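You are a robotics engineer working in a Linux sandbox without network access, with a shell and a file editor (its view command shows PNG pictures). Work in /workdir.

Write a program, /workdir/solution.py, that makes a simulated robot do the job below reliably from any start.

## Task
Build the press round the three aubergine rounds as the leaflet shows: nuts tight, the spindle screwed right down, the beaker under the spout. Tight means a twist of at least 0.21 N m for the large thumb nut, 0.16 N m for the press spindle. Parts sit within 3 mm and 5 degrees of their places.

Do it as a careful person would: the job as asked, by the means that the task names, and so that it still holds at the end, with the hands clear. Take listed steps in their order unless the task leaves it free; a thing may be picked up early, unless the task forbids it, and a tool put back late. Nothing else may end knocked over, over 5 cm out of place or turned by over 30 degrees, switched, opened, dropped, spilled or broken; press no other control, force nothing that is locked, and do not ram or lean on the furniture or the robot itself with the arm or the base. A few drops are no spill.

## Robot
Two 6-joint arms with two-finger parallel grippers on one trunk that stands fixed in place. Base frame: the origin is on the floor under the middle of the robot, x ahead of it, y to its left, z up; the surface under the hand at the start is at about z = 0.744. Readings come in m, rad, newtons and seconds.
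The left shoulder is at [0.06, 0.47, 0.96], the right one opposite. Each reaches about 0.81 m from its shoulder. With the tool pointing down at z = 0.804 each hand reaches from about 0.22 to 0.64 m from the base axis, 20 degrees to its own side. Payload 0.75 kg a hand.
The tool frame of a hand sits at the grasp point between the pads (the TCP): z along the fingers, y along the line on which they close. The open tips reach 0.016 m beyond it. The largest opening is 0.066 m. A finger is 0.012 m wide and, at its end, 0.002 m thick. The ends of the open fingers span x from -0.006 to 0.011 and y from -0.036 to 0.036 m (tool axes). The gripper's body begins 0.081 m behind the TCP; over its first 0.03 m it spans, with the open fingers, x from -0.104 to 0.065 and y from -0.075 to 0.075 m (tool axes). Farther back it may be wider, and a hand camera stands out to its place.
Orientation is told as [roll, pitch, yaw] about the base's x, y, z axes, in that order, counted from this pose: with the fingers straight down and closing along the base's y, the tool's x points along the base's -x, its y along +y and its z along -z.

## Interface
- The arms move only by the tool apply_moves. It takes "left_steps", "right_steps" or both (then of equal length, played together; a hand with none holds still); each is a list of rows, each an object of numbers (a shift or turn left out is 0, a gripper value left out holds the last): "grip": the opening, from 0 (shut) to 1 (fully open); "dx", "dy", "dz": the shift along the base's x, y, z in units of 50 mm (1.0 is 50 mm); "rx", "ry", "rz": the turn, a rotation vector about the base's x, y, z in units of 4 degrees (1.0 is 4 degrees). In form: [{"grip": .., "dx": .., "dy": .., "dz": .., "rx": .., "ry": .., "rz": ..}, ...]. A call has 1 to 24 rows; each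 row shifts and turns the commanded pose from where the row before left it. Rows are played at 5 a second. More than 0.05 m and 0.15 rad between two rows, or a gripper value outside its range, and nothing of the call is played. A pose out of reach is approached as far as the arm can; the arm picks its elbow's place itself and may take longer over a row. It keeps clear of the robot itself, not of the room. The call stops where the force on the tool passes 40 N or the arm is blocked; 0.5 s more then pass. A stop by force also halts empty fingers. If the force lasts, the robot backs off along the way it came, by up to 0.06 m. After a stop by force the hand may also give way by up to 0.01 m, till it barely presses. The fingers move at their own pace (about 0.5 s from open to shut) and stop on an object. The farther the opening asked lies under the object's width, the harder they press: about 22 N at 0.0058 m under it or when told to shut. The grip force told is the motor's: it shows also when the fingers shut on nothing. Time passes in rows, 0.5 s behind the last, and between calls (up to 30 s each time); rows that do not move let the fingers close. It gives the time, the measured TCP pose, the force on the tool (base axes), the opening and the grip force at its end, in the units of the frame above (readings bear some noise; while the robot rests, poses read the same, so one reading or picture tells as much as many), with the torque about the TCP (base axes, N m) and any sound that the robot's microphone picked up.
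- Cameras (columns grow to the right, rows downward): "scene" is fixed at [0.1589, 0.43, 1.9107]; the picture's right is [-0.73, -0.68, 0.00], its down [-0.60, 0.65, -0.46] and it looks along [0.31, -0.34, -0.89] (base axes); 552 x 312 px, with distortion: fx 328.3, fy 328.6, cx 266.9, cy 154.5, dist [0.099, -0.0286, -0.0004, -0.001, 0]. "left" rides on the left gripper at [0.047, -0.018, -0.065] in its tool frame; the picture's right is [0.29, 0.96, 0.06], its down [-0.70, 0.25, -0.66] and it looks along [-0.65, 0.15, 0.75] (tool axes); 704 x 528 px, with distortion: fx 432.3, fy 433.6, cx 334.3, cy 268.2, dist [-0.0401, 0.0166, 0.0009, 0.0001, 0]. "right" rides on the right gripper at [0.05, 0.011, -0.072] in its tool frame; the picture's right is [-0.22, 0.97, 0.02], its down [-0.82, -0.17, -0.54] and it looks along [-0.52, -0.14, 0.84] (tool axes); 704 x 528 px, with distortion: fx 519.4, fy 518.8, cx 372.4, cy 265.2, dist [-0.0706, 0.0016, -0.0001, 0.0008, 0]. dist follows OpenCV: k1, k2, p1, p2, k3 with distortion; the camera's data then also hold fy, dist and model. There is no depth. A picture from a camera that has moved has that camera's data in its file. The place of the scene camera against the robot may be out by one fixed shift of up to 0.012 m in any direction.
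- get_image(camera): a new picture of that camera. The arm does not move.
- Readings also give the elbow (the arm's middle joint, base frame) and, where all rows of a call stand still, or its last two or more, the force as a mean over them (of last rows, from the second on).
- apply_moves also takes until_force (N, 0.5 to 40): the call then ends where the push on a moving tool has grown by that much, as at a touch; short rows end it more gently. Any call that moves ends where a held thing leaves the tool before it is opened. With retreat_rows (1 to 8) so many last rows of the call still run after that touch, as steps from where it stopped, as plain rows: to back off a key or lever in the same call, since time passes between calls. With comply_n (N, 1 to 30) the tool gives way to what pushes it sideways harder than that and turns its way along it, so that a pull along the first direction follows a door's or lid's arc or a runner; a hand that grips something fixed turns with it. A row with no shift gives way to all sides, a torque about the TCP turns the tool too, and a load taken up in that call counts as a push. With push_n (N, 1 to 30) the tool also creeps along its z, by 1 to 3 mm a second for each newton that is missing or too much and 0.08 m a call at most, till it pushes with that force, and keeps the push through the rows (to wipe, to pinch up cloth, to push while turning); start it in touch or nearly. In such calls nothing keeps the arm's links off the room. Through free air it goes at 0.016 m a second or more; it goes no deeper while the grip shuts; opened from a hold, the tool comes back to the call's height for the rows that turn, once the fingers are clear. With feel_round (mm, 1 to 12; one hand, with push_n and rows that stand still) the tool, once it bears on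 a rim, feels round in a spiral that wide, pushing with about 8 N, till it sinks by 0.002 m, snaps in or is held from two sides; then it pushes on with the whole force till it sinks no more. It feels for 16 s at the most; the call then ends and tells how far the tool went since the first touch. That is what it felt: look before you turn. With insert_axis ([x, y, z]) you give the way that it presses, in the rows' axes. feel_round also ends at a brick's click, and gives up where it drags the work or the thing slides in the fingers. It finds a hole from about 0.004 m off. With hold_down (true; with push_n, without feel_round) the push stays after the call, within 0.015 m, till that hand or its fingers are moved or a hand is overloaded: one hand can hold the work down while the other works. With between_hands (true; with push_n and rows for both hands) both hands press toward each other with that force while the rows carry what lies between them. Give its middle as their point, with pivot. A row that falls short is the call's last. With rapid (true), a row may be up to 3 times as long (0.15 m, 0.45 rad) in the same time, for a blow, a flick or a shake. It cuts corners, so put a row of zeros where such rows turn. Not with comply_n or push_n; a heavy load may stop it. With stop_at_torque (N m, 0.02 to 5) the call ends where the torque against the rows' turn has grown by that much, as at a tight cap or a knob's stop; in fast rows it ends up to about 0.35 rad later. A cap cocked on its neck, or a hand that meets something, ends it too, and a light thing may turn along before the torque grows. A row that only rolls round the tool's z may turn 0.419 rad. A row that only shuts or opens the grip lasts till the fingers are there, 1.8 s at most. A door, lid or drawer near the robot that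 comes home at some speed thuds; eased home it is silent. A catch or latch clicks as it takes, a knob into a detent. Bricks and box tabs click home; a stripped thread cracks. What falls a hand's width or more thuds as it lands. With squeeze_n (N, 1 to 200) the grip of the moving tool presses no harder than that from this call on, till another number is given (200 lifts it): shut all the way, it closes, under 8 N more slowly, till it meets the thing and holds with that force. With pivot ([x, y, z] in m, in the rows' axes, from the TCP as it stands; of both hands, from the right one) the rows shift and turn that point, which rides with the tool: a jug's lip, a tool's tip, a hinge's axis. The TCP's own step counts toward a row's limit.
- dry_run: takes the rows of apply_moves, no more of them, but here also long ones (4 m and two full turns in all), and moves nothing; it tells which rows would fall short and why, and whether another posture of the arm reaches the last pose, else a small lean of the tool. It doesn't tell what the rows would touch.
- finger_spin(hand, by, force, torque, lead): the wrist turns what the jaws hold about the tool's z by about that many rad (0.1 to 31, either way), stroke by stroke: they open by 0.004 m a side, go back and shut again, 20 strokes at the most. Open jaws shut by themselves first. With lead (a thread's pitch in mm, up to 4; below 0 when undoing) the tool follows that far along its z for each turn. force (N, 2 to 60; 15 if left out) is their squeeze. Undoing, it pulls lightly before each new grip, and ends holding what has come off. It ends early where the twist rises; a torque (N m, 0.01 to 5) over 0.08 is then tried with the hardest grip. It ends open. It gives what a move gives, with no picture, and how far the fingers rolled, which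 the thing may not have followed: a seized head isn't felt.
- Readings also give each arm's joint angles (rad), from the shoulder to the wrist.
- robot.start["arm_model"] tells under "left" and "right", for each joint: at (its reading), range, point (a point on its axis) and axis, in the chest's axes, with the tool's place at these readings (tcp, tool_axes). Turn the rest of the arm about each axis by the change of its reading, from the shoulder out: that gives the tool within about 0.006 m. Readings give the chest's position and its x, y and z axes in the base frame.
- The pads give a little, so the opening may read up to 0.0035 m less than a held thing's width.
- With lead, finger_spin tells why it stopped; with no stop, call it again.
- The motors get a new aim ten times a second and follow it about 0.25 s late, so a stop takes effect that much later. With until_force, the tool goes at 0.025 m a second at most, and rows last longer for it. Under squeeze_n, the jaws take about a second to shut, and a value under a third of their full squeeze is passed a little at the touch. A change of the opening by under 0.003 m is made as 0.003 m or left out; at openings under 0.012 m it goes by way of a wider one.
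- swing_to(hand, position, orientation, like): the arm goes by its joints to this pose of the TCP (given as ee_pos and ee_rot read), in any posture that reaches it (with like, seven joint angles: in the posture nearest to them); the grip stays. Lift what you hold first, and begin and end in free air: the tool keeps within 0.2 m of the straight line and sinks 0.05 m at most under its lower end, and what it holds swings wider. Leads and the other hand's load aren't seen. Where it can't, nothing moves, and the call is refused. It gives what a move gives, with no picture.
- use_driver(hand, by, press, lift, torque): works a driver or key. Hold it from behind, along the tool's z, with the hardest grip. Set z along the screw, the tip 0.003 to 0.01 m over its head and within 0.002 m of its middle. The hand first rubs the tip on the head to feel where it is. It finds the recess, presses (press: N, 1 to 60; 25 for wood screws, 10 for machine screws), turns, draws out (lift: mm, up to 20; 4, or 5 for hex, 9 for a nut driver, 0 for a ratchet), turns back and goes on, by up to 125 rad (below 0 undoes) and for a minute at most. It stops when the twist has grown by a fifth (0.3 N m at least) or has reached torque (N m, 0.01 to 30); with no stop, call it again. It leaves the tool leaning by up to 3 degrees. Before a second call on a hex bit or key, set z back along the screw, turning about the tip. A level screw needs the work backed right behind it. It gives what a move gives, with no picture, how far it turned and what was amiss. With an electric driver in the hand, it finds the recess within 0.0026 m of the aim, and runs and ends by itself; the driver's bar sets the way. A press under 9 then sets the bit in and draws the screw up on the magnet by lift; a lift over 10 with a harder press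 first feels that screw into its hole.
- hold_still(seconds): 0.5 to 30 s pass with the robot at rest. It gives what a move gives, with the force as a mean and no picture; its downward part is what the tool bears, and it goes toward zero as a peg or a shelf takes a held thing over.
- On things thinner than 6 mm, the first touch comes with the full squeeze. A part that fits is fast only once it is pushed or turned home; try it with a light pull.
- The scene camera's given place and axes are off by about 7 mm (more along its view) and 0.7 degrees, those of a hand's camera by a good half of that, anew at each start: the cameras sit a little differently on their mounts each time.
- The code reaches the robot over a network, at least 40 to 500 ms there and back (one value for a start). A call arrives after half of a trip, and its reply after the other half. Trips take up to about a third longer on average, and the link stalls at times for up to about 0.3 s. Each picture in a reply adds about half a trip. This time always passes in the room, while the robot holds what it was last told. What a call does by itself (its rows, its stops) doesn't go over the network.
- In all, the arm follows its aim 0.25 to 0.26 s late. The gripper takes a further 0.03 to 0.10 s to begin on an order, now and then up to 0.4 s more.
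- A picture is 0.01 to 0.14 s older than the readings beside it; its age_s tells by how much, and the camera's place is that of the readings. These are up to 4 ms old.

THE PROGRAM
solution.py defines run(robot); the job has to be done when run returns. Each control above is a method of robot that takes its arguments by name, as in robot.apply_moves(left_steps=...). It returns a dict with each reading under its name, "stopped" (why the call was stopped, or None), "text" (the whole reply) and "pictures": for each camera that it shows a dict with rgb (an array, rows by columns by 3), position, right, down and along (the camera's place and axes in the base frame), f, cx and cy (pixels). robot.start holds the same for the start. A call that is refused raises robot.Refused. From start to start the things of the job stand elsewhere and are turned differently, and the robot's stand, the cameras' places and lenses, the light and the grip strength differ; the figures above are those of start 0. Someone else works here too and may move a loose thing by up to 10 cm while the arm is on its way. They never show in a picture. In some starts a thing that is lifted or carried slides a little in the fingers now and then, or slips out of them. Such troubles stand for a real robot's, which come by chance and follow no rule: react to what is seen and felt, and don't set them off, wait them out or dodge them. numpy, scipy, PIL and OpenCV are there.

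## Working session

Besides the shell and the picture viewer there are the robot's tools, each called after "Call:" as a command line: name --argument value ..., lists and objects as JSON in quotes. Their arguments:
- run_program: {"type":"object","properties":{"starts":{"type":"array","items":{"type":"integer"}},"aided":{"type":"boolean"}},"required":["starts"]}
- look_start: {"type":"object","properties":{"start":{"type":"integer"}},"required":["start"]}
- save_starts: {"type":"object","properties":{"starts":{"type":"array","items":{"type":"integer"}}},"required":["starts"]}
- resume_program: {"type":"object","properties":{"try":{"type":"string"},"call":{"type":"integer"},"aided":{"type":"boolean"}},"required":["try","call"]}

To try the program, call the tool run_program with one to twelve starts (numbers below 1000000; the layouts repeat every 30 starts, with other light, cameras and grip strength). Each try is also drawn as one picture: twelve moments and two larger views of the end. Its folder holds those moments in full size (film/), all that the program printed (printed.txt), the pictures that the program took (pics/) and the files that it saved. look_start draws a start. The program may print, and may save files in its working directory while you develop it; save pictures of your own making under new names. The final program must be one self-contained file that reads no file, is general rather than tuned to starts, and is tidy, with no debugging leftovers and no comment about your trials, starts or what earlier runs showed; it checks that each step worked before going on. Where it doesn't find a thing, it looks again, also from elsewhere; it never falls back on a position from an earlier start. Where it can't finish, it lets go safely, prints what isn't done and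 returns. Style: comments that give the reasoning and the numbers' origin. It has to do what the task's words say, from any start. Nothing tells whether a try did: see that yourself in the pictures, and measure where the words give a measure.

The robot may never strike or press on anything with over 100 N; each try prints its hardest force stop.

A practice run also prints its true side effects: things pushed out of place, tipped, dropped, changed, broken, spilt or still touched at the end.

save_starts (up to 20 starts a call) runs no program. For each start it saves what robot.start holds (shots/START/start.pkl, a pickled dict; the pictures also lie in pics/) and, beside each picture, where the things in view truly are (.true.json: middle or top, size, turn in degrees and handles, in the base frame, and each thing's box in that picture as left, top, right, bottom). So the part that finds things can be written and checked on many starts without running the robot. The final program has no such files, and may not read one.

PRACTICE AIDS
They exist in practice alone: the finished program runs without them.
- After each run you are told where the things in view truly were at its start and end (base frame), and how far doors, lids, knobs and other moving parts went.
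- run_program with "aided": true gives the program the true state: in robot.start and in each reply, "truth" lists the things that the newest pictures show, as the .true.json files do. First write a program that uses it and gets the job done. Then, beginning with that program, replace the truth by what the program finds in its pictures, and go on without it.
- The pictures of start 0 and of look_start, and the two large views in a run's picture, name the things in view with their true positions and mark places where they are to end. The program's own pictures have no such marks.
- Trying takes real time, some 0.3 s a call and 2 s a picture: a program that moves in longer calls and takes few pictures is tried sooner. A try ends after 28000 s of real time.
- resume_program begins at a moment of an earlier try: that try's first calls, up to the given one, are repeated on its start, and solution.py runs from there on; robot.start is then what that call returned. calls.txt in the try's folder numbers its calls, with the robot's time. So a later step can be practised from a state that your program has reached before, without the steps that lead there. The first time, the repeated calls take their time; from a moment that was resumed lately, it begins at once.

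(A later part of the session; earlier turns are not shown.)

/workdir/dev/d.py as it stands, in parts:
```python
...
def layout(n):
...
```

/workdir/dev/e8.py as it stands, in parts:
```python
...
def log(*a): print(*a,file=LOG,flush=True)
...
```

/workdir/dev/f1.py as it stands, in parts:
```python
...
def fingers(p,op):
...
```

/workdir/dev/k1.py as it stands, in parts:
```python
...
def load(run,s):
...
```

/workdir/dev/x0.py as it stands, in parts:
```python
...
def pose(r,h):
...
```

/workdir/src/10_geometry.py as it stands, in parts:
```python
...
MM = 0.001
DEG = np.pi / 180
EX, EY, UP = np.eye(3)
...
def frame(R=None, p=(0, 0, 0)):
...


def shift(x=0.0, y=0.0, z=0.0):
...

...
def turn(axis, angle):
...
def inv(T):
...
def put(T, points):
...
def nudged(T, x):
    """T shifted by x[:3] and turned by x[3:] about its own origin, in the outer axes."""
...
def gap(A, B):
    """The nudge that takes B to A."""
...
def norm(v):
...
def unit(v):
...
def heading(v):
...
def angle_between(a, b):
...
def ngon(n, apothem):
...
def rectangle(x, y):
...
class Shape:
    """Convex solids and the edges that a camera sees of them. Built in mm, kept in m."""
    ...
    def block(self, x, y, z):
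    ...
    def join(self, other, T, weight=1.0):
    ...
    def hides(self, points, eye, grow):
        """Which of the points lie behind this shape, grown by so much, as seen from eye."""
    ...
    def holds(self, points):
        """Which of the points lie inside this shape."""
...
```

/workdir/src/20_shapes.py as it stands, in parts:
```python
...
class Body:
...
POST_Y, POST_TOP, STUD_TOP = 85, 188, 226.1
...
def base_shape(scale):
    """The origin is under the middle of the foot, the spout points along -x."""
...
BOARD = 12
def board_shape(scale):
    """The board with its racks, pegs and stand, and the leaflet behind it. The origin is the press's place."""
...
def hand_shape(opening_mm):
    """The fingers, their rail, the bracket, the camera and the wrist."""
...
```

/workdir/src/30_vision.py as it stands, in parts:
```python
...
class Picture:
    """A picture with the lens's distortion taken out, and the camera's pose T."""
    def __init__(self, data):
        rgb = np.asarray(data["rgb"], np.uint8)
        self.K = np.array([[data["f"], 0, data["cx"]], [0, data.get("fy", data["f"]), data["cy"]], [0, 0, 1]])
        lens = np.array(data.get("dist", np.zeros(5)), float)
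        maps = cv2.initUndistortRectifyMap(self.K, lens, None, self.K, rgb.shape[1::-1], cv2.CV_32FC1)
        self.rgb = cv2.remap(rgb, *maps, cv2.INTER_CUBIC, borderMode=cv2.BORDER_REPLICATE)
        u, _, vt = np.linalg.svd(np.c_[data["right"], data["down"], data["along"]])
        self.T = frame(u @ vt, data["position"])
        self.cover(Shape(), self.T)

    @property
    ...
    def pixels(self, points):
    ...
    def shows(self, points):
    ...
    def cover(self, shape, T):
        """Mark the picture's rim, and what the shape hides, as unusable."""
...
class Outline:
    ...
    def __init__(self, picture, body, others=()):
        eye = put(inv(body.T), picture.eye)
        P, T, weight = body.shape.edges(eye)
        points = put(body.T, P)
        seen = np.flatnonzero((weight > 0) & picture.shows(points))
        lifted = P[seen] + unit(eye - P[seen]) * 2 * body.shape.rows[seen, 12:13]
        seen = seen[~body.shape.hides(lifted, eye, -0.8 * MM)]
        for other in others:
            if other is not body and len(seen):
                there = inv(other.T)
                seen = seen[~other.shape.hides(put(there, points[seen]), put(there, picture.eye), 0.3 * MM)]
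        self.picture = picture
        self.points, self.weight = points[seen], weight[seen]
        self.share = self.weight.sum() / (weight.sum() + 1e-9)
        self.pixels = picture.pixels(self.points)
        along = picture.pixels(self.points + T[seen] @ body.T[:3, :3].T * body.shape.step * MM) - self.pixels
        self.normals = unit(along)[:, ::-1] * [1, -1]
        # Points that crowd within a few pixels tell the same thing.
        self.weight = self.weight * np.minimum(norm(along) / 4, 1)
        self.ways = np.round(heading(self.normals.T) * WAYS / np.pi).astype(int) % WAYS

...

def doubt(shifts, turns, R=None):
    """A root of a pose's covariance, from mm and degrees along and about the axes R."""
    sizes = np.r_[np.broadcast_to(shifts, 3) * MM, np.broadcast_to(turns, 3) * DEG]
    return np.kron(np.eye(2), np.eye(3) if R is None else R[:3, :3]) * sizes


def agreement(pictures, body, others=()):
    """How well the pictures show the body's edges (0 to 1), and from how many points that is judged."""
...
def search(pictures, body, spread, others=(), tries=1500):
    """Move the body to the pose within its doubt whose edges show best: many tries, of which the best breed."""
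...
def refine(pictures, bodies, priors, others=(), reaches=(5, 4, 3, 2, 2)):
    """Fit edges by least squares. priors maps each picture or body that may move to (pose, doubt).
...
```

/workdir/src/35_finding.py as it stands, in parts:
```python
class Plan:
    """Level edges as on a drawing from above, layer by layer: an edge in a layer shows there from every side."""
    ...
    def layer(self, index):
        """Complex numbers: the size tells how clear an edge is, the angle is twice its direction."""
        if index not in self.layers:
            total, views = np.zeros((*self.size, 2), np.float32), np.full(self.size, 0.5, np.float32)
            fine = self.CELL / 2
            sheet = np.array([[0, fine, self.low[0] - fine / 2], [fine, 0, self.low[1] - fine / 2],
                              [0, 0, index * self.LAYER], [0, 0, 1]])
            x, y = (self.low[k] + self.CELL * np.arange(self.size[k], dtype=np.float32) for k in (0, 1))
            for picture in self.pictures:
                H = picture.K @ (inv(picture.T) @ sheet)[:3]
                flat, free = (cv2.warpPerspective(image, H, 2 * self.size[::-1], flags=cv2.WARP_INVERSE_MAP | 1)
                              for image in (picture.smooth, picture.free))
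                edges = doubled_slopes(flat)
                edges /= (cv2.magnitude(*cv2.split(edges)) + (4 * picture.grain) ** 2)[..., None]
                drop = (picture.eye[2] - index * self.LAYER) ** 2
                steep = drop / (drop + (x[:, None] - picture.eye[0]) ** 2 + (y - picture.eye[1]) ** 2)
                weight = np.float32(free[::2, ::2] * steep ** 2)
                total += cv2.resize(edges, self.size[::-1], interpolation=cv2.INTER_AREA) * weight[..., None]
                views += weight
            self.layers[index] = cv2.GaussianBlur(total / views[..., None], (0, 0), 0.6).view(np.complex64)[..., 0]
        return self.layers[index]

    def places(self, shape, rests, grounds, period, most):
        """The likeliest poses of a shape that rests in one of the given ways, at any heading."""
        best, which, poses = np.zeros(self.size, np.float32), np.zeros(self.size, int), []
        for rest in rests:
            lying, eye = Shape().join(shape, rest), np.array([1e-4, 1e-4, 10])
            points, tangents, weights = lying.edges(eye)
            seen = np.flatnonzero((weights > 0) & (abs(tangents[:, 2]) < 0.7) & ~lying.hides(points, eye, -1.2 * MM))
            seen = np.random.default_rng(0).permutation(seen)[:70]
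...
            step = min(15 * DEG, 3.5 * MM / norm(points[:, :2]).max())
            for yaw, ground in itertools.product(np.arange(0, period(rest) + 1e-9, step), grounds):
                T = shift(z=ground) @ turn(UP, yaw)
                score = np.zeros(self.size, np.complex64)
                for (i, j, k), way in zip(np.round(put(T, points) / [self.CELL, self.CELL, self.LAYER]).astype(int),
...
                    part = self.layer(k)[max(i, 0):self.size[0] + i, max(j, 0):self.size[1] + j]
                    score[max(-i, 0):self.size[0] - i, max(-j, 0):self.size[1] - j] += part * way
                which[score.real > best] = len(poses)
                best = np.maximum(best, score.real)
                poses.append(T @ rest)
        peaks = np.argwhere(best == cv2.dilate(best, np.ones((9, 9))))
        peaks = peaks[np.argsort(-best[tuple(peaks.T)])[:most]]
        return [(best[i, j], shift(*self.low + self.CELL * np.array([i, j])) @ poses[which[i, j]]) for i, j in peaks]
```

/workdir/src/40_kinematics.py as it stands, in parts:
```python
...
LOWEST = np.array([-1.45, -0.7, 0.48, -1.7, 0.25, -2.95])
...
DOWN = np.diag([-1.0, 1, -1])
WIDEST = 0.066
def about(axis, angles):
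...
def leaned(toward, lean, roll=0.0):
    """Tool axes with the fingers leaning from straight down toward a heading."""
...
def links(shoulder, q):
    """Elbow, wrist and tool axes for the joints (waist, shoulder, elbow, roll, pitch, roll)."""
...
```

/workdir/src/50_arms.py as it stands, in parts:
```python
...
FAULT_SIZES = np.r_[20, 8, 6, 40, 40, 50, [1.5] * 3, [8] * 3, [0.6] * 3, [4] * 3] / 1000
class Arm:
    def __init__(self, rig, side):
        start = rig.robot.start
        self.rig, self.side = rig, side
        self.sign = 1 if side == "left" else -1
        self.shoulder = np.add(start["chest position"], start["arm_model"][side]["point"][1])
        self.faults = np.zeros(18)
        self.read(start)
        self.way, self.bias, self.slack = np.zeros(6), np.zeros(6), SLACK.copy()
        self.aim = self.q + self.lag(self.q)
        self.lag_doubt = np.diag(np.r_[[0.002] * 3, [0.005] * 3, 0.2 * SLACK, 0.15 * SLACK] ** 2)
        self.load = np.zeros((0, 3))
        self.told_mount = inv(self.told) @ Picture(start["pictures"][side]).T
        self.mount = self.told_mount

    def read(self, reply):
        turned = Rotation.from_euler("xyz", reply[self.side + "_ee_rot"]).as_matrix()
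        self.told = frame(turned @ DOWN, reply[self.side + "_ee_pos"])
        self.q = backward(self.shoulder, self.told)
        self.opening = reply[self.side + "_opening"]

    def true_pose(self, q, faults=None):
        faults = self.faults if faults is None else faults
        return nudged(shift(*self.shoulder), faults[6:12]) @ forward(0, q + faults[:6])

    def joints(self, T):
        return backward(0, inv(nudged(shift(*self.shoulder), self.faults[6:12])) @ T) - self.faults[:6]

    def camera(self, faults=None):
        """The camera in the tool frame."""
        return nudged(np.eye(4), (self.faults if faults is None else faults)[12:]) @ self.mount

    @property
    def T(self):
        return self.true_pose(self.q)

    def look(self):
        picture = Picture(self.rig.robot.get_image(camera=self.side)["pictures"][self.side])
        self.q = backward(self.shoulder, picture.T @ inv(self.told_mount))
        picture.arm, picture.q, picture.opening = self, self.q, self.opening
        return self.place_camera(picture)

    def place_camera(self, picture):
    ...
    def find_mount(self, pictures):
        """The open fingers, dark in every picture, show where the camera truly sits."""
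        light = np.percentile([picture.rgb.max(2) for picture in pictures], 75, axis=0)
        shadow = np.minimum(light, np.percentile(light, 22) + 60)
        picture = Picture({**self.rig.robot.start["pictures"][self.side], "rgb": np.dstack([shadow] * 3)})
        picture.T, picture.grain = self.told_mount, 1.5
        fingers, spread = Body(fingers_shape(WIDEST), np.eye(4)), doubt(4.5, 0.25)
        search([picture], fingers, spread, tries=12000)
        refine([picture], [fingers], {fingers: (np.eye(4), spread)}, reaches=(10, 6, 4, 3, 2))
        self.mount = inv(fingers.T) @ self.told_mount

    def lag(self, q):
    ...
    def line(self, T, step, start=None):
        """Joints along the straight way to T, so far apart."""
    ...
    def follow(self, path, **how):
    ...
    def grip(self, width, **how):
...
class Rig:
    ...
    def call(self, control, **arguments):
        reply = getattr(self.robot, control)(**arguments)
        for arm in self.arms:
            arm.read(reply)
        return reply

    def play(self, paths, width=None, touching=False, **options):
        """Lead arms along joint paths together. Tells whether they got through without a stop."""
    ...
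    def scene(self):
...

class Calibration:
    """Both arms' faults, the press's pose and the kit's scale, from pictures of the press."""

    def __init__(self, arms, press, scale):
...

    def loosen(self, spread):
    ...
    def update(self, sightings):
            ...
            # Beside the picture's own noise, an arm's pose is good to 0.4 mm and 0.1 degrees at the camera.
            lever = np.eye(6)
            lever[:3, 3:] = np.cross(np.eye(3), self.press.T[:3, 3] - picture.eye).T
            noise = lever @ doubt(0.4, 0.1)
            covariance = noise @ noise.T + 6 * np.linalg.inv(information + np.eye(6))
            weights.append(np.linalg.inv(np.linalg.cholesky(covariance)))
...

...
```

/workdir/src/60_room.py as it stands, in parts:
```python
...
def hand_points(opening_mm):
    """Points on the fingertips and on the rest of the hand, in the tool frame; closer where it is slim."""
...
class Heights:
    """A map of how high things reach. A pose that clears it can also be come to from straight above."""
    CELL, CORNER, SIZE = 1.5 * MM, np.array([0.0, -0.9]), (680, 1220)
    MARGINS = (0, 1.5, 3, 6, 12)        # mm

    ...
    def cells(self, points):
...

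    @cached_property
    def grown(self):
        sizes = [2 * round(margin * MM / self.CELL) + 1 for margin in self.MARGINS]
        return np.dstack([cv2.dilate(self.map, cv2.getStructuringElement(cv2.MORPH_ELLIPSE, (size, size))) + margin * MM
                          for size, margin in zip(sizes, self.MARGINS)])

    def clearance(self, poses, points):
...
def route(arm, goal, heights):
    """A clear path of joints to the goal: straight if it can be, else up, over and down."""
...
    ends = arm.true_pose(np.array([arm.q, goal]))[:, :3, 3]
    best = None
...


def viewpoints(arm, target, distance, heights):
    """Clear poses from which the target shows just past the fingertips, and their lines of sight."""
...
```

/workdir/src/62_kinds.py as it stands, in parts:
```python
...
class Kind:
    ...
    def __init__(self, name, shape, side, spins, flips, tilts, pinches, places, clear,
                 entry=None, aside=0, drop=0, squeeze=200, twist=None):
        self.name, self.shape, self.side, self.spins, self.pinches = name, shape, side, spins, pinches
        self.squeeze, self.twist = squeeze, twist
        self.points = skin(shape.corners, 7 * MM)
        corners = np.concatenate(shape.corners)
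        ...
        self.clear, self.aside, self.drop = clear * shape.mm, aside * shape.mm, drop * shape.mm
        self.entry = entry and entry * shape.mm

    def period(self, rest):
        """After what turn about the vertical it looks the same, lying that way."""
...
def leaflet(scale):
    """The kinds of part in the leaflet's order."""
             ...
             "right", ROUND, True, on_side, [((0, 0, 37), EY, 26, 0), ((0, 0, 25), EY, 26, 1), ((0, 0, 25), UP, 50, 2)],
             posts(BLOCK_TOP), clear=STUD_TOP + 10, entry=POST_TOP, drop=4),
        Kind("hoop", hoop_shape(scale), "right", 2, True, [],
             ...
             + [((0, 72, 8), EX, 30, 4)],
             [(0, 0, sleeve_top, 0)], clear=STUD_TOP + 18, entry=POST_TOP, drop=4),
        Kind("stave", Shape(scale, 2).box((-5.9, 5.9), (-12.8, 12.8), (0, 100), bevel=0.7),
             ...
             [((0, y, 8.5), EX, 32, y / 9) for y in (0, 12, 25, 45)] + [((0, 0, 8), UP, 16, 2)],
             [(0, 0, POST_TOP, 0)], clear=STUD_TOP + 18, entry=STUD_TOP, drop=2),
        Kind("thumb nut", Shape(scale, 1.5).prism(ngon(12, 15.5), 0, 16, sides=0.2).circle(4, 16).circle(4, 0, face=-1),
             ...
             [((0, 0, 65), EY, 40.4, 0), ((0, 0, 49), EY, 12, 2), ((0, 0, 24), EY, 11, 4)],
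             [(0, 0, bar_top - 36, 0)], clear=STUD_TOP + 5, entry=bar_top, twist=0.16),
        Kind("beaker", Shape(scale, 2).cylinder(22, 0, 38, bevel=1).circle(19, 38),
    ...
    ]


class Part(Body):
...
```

```bash
cd /workdir && python - <<'E'
s=open('src/35_finding.py').read()
s=s.replace('''        """Complex numbers: the size tells how clear an edge is, the angle is twice its direction."""''','''        """Edges as complex numbers (how clear, and twice the direction), and how dark it is there."""''')
s=s.replace("total, views = np.zeros((*self.size, 2), np.float32), np.full(self.size, 0.5, np.float32)","total, views = np.zeros((*self.size, 3), np.float32), np.full(self.size, 0.5, np.float32)")
s=s.replace('''                total += cv2.resize(edges, self.size[::-1], interpolation=cv2.INTER_AREA) * weight[..., None]
''','''                dark = np.clip(2.2 - 2.5 * flat[::2, ::2].max(2) / picture.light, 0, 1)
                edges = cv2.resize(edges, self.size[::-1], interpolation=cv2.INTER_AREA)
                total += np.dstack([edges, dark]) * weight[..., None]
''')
s=s.replace('''            self.layers[index] = cv2.GaussianBlur(total / views[..., None], (0, 0), 0.6).view(np.complex64)[..., 0]
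''','''            a, b, dark = cv2.split(cv2.GaussianBlur(total / views[..., None], (0, 0), 0.6))
            self.layers[index] = a + np.complex64(1j) * b, cv2.blur(dark, (5, 5))
''')
a=s.index('    def places(')
s=s[:a]+'''    def under(self, point):
        """The layer of a point of a part, and the slices that pair the part's places with the point's."""
        i, j, k = np.round(point / [self.CELL, self.CELL, self.LAYER]).astype(int)
        rows, columns = self.size
        return (self.layer(k), np.s_[max(-i, 0):rows - i, max(-j, 0):columns - j],
                np.s_[max(i, 0):rows + i, max(j, 0):columns + j])

    def places(self, kind, rests, grounds, most):
        """The likeliest poses of a part that rests in one of the given ways, at any heading, with their scores."""
        best, which, poses = np.zeros(self.size, np.float32), np.zeros(self.size, int), []
        for rest in rests:
            lying, eye = Shape().join(kind.shape, rest), np.array([1e-4, 1e-4, 10])
            points, tangents, weights = lying.edges(eye)
            seen = np.flatnonzero((weights > 0) & (abs(tangents[:, 2]) < 0.7) & ~lying.hides(points, eye, -1.2 * MM))
            seen = np.random.default_rng(0).permutation(seen)[:70]
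            points, ways = points[seen], np.exp(2j * heading(tangents[seen].T))
            step = min(15 * DEG, 3.5 * MM / norm(points[:, :2]).max())
            for yaw, ground in itertools.product(np.arange(0, kind.period(rest) + 1e-9, step), grounds):
                T = shift(z=ground) @ turn(UP, yaw)
                total = np.zeros(self.size, np.complex64)
                for point, way in zip(put(T, points), np.complex64(ways * np.exp(2j * yaw) / len(ways))):
                    (edges, _), here, there = self.under(point)
                    total[here] += edges[there] * way
                score = total.real
                if kind.black is not None:
                    (_, dark), here, there = self.under(put(T @ rest, kind.black))
                    score[here] *= 0.3 + 1.7 * dark[there]
                which[score > best] = len(poses)
                best = np.maximum(best, score)
                poses.append(T @ rest)
        peaks = np.argwhere(best == cv2.dilate(best, np.ones((9, 9))))
        peaks = peaks[np.argsort(-best[tuple(peaks.T)])[:most]]
        return [(best[i, j], shift(*self.low + self.CELL * np.array([i, j])) @ poses[which[i, j]]) for i, j in peaks]


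def red_ring(picture, height):
    """Where a picture best shows the press's tray, a red ring round a grey floor, at about that height."""
    cell = 3 * MM
    grid = np.moveaxis(np.mgrid[0.3:0.8:cell, -0.35:0.4:cell, height:height + 0.5], 0, -1)[:, :, 0]
    flat = cv2.remap(picture.smooth, np.float32(picture.pixels(grid)), None, cv2.INTER_LINEAR) + 8
    radius = norm(np.moveaxis(np.mgrid[-22:23, -22:23], 0, -1)) * cell
    ring, floor = abs(radius - 54 * MM) < 9 * MM, radius < 32 * MM
    redness = np.log(flat[..., 0] / flat[..., 1])
    # The least red quarter of the ring counts, so that a red bar doesn't pass for it.
    quarter = ring * np.outer(*[np.arange(45) < 23] * 2)
    quarters = [cv2.filter2D(redness, -1, np.rot90(quarter / quarter.sum(), k).copy()) for k in range(4)]
    score = np.min(quarters, 0) - 0.7 * cv2.filter2D(redness, -1, floor / floor.sum())
    return grid[np.unravel_index((score * picture.shows(grid)).argmax(), score.shape)]
'''
open('src/35_finding.py','w').write(s)

s=open('src/30_vision.py').read()
s=s.replace('''    @cached_property
    def edge_maps''','''    @cached_property
    def light(self):
        return float(np.median(self.rgb.max(2)[self.free > 0]))

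    @cached_property
    def edge_maps''')
s=s.replace('''        self.cover(Shape(), self.T)
''','''        self.screens = []       # what stood in the way when it was taken, and has moved since
        self.cover(Shape(), self.T)
''')
s=s.replace("        for other in others:\n            if other is not body","        for other in (*others, *picture.screens):\n            if other is not body")
s=s.replace('''def doubt(shifts, turns, R=None):
    """A root of a pose's covariance, from mm and degrees along and about the axes R."""
    sizes = np.r_[np.broadcast_to(shifts, 3) * MM, np.broadcast_to(turns, 3) * DEG]
    return np.kron(np.eye(2), np.eye(3) if R is None else R[:3, :3]) * sizes
''','''def doubt(shifts, turns, axes=np.eye(3), lever=(0, 0, 0)):
    """A root of a pose's covariance, from mm and degrees; lever leads from the point it turns about to its origin."""
    sizes = np.r_[np.broadcast_to(shifts, 3) * MM, np.broadcast_to(turns, 3) * DEG]
    root = np.kron(np.eye(2), axes[:3, :3]) * sizes
    root[:3, 3:] = np.cross(root[3:, 3:].T, lever).T
    return root
''')
s+='''

def match(pictures, body, spread, others=(), tries=1500):
    """Find the body's pose within its doubt. Tells how well it then shows."""
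    before = body.T
    search(pictures, body, spread, others, tries)
    refine(pictures, [body], {body: (before, spread)}, others, (3, 3, 2, 2))
    return agreement(pictures, body, others)[0]
'''
open('src/30_vision.py','w').write(s)

s=open('src/62_kinds.py').read()
s=s.replace("squeeze=200, twist=None):","squeeze=200, twist=None, black=None):").replace("        self.entry = entry and entry * shape.mm\n","        self.entry = entry and entry * shape.mm\n        self.black = black and UP * black * shape.mm\n").replace("twist=0.16)","twist=0.16, black=66)")
open('src/62_kinds.py','w').write(s)

s=open('src/50_arms.py').read()
s=s.replace('''        self.faults = np.zeros(18)
''','''        self.faults = np.zeros(18)
        self.held = self.hold = None        # the part in the fingers, and its pose in the tool frame
''').replace("        self.load = np.zeros((0, 3))\n","")
s=s.replace('''        self.opening = reply[self.side + "_opening"]
''','''        self.opening = reply[self.side + "_opening"]
        if self.held:
            self.held.T = self.T @ self.hold

    @property
    def other(self):
        return self.rig.arms[self.sign > 0]

    def body(self):
        elbow, wrist, _ = links(self.shoulder, self.q)
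        along = unit(wrist - elbow)
        across = unit(np.cross(UP, along))
        forearm = Shape().block((-40, 300), (-38, 38), (-35, 35))
        shape = Shape().join(hand_shape(round(self.opening / MM)), self.T, 0)
        return Body(shape.join(forearm, frame(np.c_[along, across, np.cross(along, across)], elbow)), np.eye(4))
''')
s=s.replace('''        picture.arm, picture.q, picture.opening = self, self.q, self.opening
''','''        picture.arm, picture.q, picture.opening = self, self.q, self.opening
        picture.screens = [self.other.body()]
''')
s=s.replace('''        picture = Picture({**self.rig.robot.start["pictures"][self.side], "rgb": np.dstack([shadow] * 3)})
''','''        data = self.rig.robot.start["pictures"][self.side]
        picture = Picture({**data, "rgb": np.dstack([shadow] * 3), "dist": np.zeros(5)})
''')
s=s.replace('''        self.mount = inv(fingers.T) @ self.told_mount
''','''        picture.T = self.mount = inv(fingers.T) @ self.told_mount
        picture.cover(fingers.shape, np.eye(4))
        self.in_view = picture.shows        # for points in the tool frame
''')
s=s.replace('''            lever = np.eye(6)
            lever[:3, 3:] = np.cross(np.eye(3), self.press.T[:3, 3] - picture.eye).T
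            noise = lever @ doubt(0.4, 0.1)
''','''            noise = doubt(0.4, 0.1, lever=self.press.T[:3, 3] - picture.eye)
''')
s=s.replace('''        for arm in self.arms:
            arm.read(reply)
        return reply''','''        for arm in self.arms:
            arm.read(reply)
        self.reply = reply
        return reply''')
open('src/50_arms.py','w').write(s)

s=open('src/60_room.py').read()
s=s.replace('''    points = np.concatenate([*hand_points(round(arm.opening / MM)), arm.load])
''','''    load = [put(arm.hold, arm.held.kind.points)] if arm.held else []
    points = np.concatenate([*hand_points(round(arm.opening / MM)), *load])
''')
s=s.replace("1.5 * MM, np.array([0.0, -0.9]), (680, 1220)","1.5 * MM, np.array([0.1, -0.7]), (570, 1000)")
open('src/60_room.py','w').write(s)
E
cat > src/70_bench.py <<'E'
# ---------------------------------------------------------------- knowing what is where

class Mishap(Exception):
    """A step went wrong in a way that another attempt may mend."""


BOARD_HEIGHT = 0.755        # a first guess; the pictures give the true one
PARKED = np.array([0.27, 0.55, 1.08])
# Where the hand cameras look to survey a side of the board (mm from the press, toward that side).
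SURVEY = ((-70, 190), (-70, 350), (30, 480), (170, 440), (160, 230), (50, 300))


class Bench:
    """The robot's picture of the table, and the looking that keeps it true."""

    def __init__(self, rig):
        self.rig = rig
        self.parts = []
        self.press = Body(base_shape(0.96), shift(0.55, 0, BOARD_HEIGHT))
        self.board = Body(Shape(), self.press.T)
        self.beam = Body(Shape().block((0, 170), (-800, 800), (0, 840)), np.eye(4))
        self.unknown = [Body(Shape().block((350, 950), (-700, 800), (0, 1000)), np.eye(4))]

    @property
    def table(self):
        return self.board.T[2, 3] - BOARD * self.board.shape.mm

    @property
    def bodies(self):
        return [self.board, self.press, *self.parts]

    def around(self, point, reach=0.2):
        return [self.board, self.press, *[part for part in self.parts if norm(part.middle - point) < reach]]

    def heights(self, without=None, extra=()):
        return Heights([b for b in (*self.bodies, self.beam, *self.unknown, *extra) if b is not without], self.table)

    def room_for(self, arm):
        """The heights for one arm. The other counts as a tall pillar, so that neither gets over the other."""
        other = arm.other.body()
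        other.T = shift(z=0.5)
        return self.heights(arm.held, [other])

    def move(self, arm, T, heights=None, width=None):
        if not arm.follow(route(arm, arm.joints(T), heights or self.room_for(arm)), width=width):
            raise Mishap(f"the {arm.side} arm was stopped on its way")

    def park(self, arm):
        home = frame(DOWN, PARKED * [1, arm.sign, 1])
        if norm(gap(home, arm.T)[:3]) > 0.03:
            self.move(arm, home)

    def inspect(self, arm, points, distances, slope=75 * DEG, without=None, then=None):
        """Pictures that show the points from about these distances, and from different sides.

        slope is how steeply they should look down; the last one is taken near the tool pose `then`.
        """
        target, heights = points.mean(0), self.room_for(arm)
        if arm.opening < WIDEST - 2 * MM:
            arm.grip(WIDEST)
        poses, sights = viewpoints(arm, target, min(distances), heights)
        if not len(poses):
            raise Mishap("no place to look from")
        unseen = ~arm.in_view((points - poses[:, None, :3, 3]) @ poses[:, :3, :3])
        for body in (*self.around(target), arm.other.body()):
            if body is not without:
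                eyes = put(inv(body.T), target - sights)
                unseen |= np.array([body.shape.hides(eyes, point, -MM) for point in put(inv(body.T), points)]).T
        q, ways = arm.joints(poses), unit(sights)
        cost = 4 * unseen.mean(1) + 2 * (np.arcsin(-ways[:, 2]) - slope) ** 2 + 0.1 * q[:, 3] ** 2
        pictures = []
        for distance in distances:
            travel = abs(q - arm.q).max(1)
            if then is not None:
                travel = travel * (len(pictures) == 0) + 2 * abs(q - arm.joints(then)).max(1)
            best = (cost + 8 * abs(norm(sights) - distance) + 0.25 * travel).argmin()
            self.move(arm, poses[best], heights)
            pictures.append(arm.look())
            cost += 2.5 * np.exp(-(angle_between(ways, ways[best]) / 0.7) ** 2)
        return pictures

    def set_press(self, T):
        change = T @ inv(self.press.T)
        for body in (self.press, *[part for part in self.parts if part.place is not None]):
            body.T = change @ body.T

    def register(self, pictures, slide=1.0):
        """Fit the pictures to the press, which may have slid by some mm on its board."""
        others = self.around(self.press.T[:3, 3] + 0.1 * UP, 0.3)[2:]
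        seen, spread = Body(self.press.shape, self.press.T), doubt((slide, slide, 0.05), (0.01, 0.01, 0.4 * slide))
        search(pictures, seen, spread + doubt(0.7, 0.05), others, 3000)
        priors = {seen: (self.press.T, spread), **{picture: (picture.T, doubt(0.7, 0.15)) for picture in pictures}}
        refine(pictures, [seen], priors, others)
        note("press", gap(seen.T, self.press.T) * 1000, [agreement([p], seen, others)[0] for p in pictures])
        self.set_press(seen.T)

    def view_press(self, arm):
        """Pictures of the press in postures that differ enough to tell the arm's faults apart."""
        ahead, pictures = heading(self.press.T[:3, 3] - arm.shoulder), []
        heights = self.room_for(arm)
        for toward, back, height, lean, roll in (
                (ahead, 0.22, 1.08, 0, 0), (ahead, 0.17, 0.97, 15, 0), (0, 0.17, 0.97, 15, 0),
                (ahead / 2, 0.2, 0.93, 30, 0), (-1.2 * arm.sign, 0.2, 1.0, 20, 0),
                (ahead, 0.13, 1.08, 25, 70), (ahead, 0.16, 1.08, 25, -50)):
            T = frame(leaned(toward, lean * DEG, roll * arm.sign * DEG), self.press.T[:3, 3] * [1, 1, 0] + height * UP)
            T = shift(*-back * about(2, toward)[:, 0]) @ T
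            while arm.joints(T)[2] < LOWEST[2] + 0.17:
                T = shift(*-5 * MM * about(2, ahead)[:, 0]) @ T
            self.move(arm, T, heights)
            pictures.append(arm.look())
        self.park(arm)
        arm.find_mount(pictures)
        return pictures

    def calibrate(self, tray):
        """Learn the arms' faults and the kit's scale from the press, whose tray should be at that point."""
        self.press.T = self.board.T = shift(*tray[:2], BOARD_HEIGHT)
        # Till they are found, the parts, the press and the leaflet get a wide berth.
        berth = Shape().block((-190, 300), (-600, 600), (0, 118)).block((-40, 40), (-125, 125), (0, 245))
        self.unknown = [Body(berth.block((190, 400), (-280, 280), (0, 330)), self.press.T)]
        pictures = [picture for arm in self.rig.arms for picture in self.view_press(arm)]
        scale = 0.96
        for spread in (doubt(14, (2, 2, 4)), doubt(2, 0.7)):
            sightings, scores = [], []
            for picture in pictures:
                picture.arm.place_camera(picture)
                seen = Body(self.press.shape, self.press.T)
                search([picture], seen, spread, tries=6000)
                search([picture], seen, 0.3 * spread)
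                information = refine([picture], [seen], {seen: (self.press.T, doubt(30, 5))})
                sightings.append((picture, inv(picture.T) @ seen.T, information))
                scores.append(agreement([picture], seen)[0])
            scale *= fit_faults(self.rig.arms, self.press, sightings)
            self.press.shape = base_shape(scale)
            note("calibrated", scale, np.array(scores), self.press.T[:3, 3])
        self.board, self.kinds = Body(board_shape(scale), self.press.T), leaflet(scale)
        self.unknown = [Body(Shape().block((-190, 230), (-600, 600), (0, 108)), self.press.T)]
        return pictures if np.median(scores) > 0.4 else None

    def survey(self):
        arms = self.rig.arms
        self.rig.play({arm: arm.line(frame(DOWN, [*arm.T[:2, 3], PARKED[2]]), 0.03) for arm in arms}, touching=True)
        for arm in sorted(arms, key=lambda arm: -arm.sign * arm.T[1, 3]):
            self.park(arm)
        for arm in (None, *arms):
            if arm:
                self.move(arm, frame(leaned(-0.6 * arm.sign, 0), (0.33, 0.2 * arm.sign, 1.1)))
            pictures = self.calibrate(red_ring(arm.look() if arm else self.rig.scene(), BOARD_HEIGHT + 0.065))
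            if pictures:
                break
        else:
            raise Mishap("the press's base is not to be seen")
        for arm in arms:
            for x, y in SURVEY:
                patch = [(x + dx, y * arm.sign + dy, 0) for dx, dy in ngon(6, 70)]
                pictures += self.inspect(arm, put(self.board.T, np.multiply(patch, self.board.shape.mm)), [0.3])
            self.park(arm)
        score = match(pictures, self.board, doubt((4, 4, 0.3), (0.05, 0.05, 1)), [self.press])
        note("board", score, gap(self.board.T, self.press.T) * 1000)
        for arm in arms:
            corners = put(self.board.T, [(*p, 0) for p in rectangle((-0.19, 0.29), (0.06 * arm.sign, 0.6 * arm.sign))])
            plan = Plan([picture for picture in pictures if picture.arm is arm], corners.min(0)[:2], corners.max(0)[:2])
            for kind in self.kinds:
                if kind.side == arm.side:
                    self.discover(plan, kind, kind.rests[:kind.usual], ())
        self.unknown = []

    def missing(self, kind):
        return len(kind.places) - sum(part.kind is kind for part in self.parts)

    def settle(self, part):
        """Stand the part on what is just under it: pictures from above tell its height least well."""
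        heights = self.heights(part)
        points = put(part.T, np.concatenate(part.shape.corners))
        gaps = points[:, 2] - heights.map[heights.cells(points)]
        gaps = gaps[abs(gaps) < 5 * MM]
        if len(gaps):
            part.T = shift(z=-gaps.min() - 0.5 * MM) @ part.T

    def discover(self, plan, kind, rests, ledges):
        """Add the missing parts of a kind that the plan shows, on the table, the board or at the ledges' heights."""
        grounds = [*np.linspace(self.table, self.board.T[2, 3], 3), *ledges]
        found = []
        for drawn, T in plan.places(kind, rests, grounds, self.missing(kind) + len(kind.places) + 3):
            part = Part(kind, T)
            if not self.overlaps(part):
                pictures = [picture for picture in plan.pictures if picture.shows(put(T, kind.points)).mean() > 0.3]
                pictures = sorted(pictures, key=lambda picture: norm(picture.eye - part.middle))[:6]
                spread = doubt((2, 2, 3), (kind.rocks, kind.rocks, 8), lever=T[:3, 3] - part.middle)
                found.append((drawn + match(pictures, part, spread, self.around(part.middle), 800), part))
        note(kind.name, np.sort([score for score, _ in found])[::-1])
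        for score, part in sorted(found, key=lambda pair: -pair[0]):
            if score > 0.55 and self.missing(kind) and not self.overlaps(part):
                self.parts.append(part)
                self.settle(part)

    def overlaps(self, part):
        core = part.middle + 0.9 * (put(part.T, part.kind.points) - part.middle)
        inside = [body.shape.holds(put(inv(body.T), core + 4 * MM * UP)) for body in self.around(part.middle)]
        return np.any(inside, 0).mean() > 0.12
E
python - <<'E'
s=open('/workdir/src/50_arms.py').read()
a=s.index('class Calibration:')
s=s[:a]+'''def fit_faults(arms, press, sightings):
    """Set both arms' faults and the press's pose so that all pictures agree. Returns the press's size factor.

    Each sighting is a picture, the press's pose in its camera's frame, and the information on that pose.
    """
    weights = []
    for picture, _, information in sightings:
        # Beside the picture's own noise, an arm's pose is good to 0.4 mm and 0.1 degrees at the camera.
        noise = doubt(0.4, 0.1, lever=press.T[:3, 3] - picture.eye)
        weights.append(np.linalg.inv(np.linalg.cholesky(noise @ noise.T + 6 * np.linalg.inv(information + np.eye(6)))))
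    # The press stands level, and that fixes the frame.
    sizes = np.r_[0.03, 0.03, 0.03, 0.0001, 0.0001, 0.2, 0.05, FAULT_SIZES, FAULT_SIZES]

    def misfits(x):
        x, out = x * sizes, []
        for (picture, seen, _), weight in zip(sightings, weights):
            faults = x[7:].reshape(2, -1)[arms.index(picture.arm)]
            camera = picture.arm.true_pose(picture.q, faults) @ picture.arm.camera(faults)
            out.append(weight @ gap(camera @ frame(seen[:3, :3], seen[:3, 3] * (1 + x[6])), nudged(press.T, x[:6])))
        return np.array(out)

    x = np.zeros(len(sizes))
    for tolerance in (100, 20, 6, 6, 6):
        now = misfits(x)
        trust = 1 / (1 + (norm(now)[:, None] / tolerance) ** 2)
        J = np.array([((misfits(x + 1e-4 * d) - now) * trust).ravel() for d in np.eye(len(x))]).T / 1e-4
        x -= np.linalg.solve(J.T @ J + np.eye(len(x)), J.T @ (now * trust).ravel() + x)
    x *= sizes
    press.T = nudged(press.T, x[:6])
    for arm, faults in zip(arms, x[7:].reshape(2, -1)):
        arm.faults = faults
    return 1 + x[6]
'''
open('/workdir/src/50_arms.py','w').write(s)
s=open('/workdir/src/62_kinds.py').read()
s=s.replace("twist=None, black=None):","twist=None, black=None, usual=1, rocks=0.5):").replace("        self.squeeze, self.twist = squeeze, twist\n","        self.squeeze, self.twist, self.usual, self.rocks = squeeze, twist, usual, rocks\n")
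s=s.replace("black=66)","black=66, usual=4, rocks=7)").replace("clear=STUD_TOP + 10, entry=POST_TOP, drop=4)","clear=STUD_TOP + 10, entry=POST_TOP, drop=4, usual=2)").replace("clear=STUD_TOP + 18, entry=POST_TOP, drop=4)","clear=STUD_TOP + 18, entry=POST_TOP, drop=4, rocks=2.5)").replace("entry=STUD_TOP, drop=2)","entry=STUD_TOP, drop=2, rocks=4)")
open('/workdir/src/62_kinds.py','w').write(s)
E
cat > /workdir/dev/t.py <<'E'
exec(open('dev/d.py').read())
for n in range(30):
    st=pickle.load(open(f'shots/{n}/start.pkl','rb')); p=Picture(st['pictures']['scene']); s,B,T=layout(n)
    print(n,((red_ring(p,.82)-B[:3,3])[:2]*1000).round(),[(t['name'][-5:],t['tilt']) for t in T if t['tilt']],end='; ')
E
cd /workdir; python dev/t.py
```

```text
0 [ -7. -14.] []; 1 [-12.  -3.] []; 2 [ 17. -27.] []; 3 [ -7. -22.] [('leeve', 90)]; 4 [ 1. -1.] []; 5 [-5.  5.] []; 6 [ -4. -20.] [('ssbar', 5)]; 7 [  8. -14.] [('leeve', 90)]; 8 [2. 3.] [('leeve', 90)]; 9 [14.  4.] [('ssbar', 24)]; 10 [32. -6.] []; 11 [-25.   2.] [(' hoop', 10)]; 12 [5. 8.] []; 13 [ 14. -10.] [('ssbar', 6)]; 14 [242. -58.] []; 15 [-5. 18.] []; 16 [ 5. -1.] []; 17 [  4. -18.] []; 18 [19.  3.] []; 19 [-13. -31.] [('ssbar', 35)]; 20 [  2. -18.] []; 21 [10. -9.] []; 22 [ -65. -362.] [('leeve', 90)]; 23 [15. 13.] []; 24 [-11.  -7.] []; 25 [ -0. -10.] []; 26 [-18.  20.] [('ssbar', 9)]; 27 [ 1. -5.] [('leeve', 90)]; 28 [-11. -24.] []; 29 [0. 0.] []; 
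```

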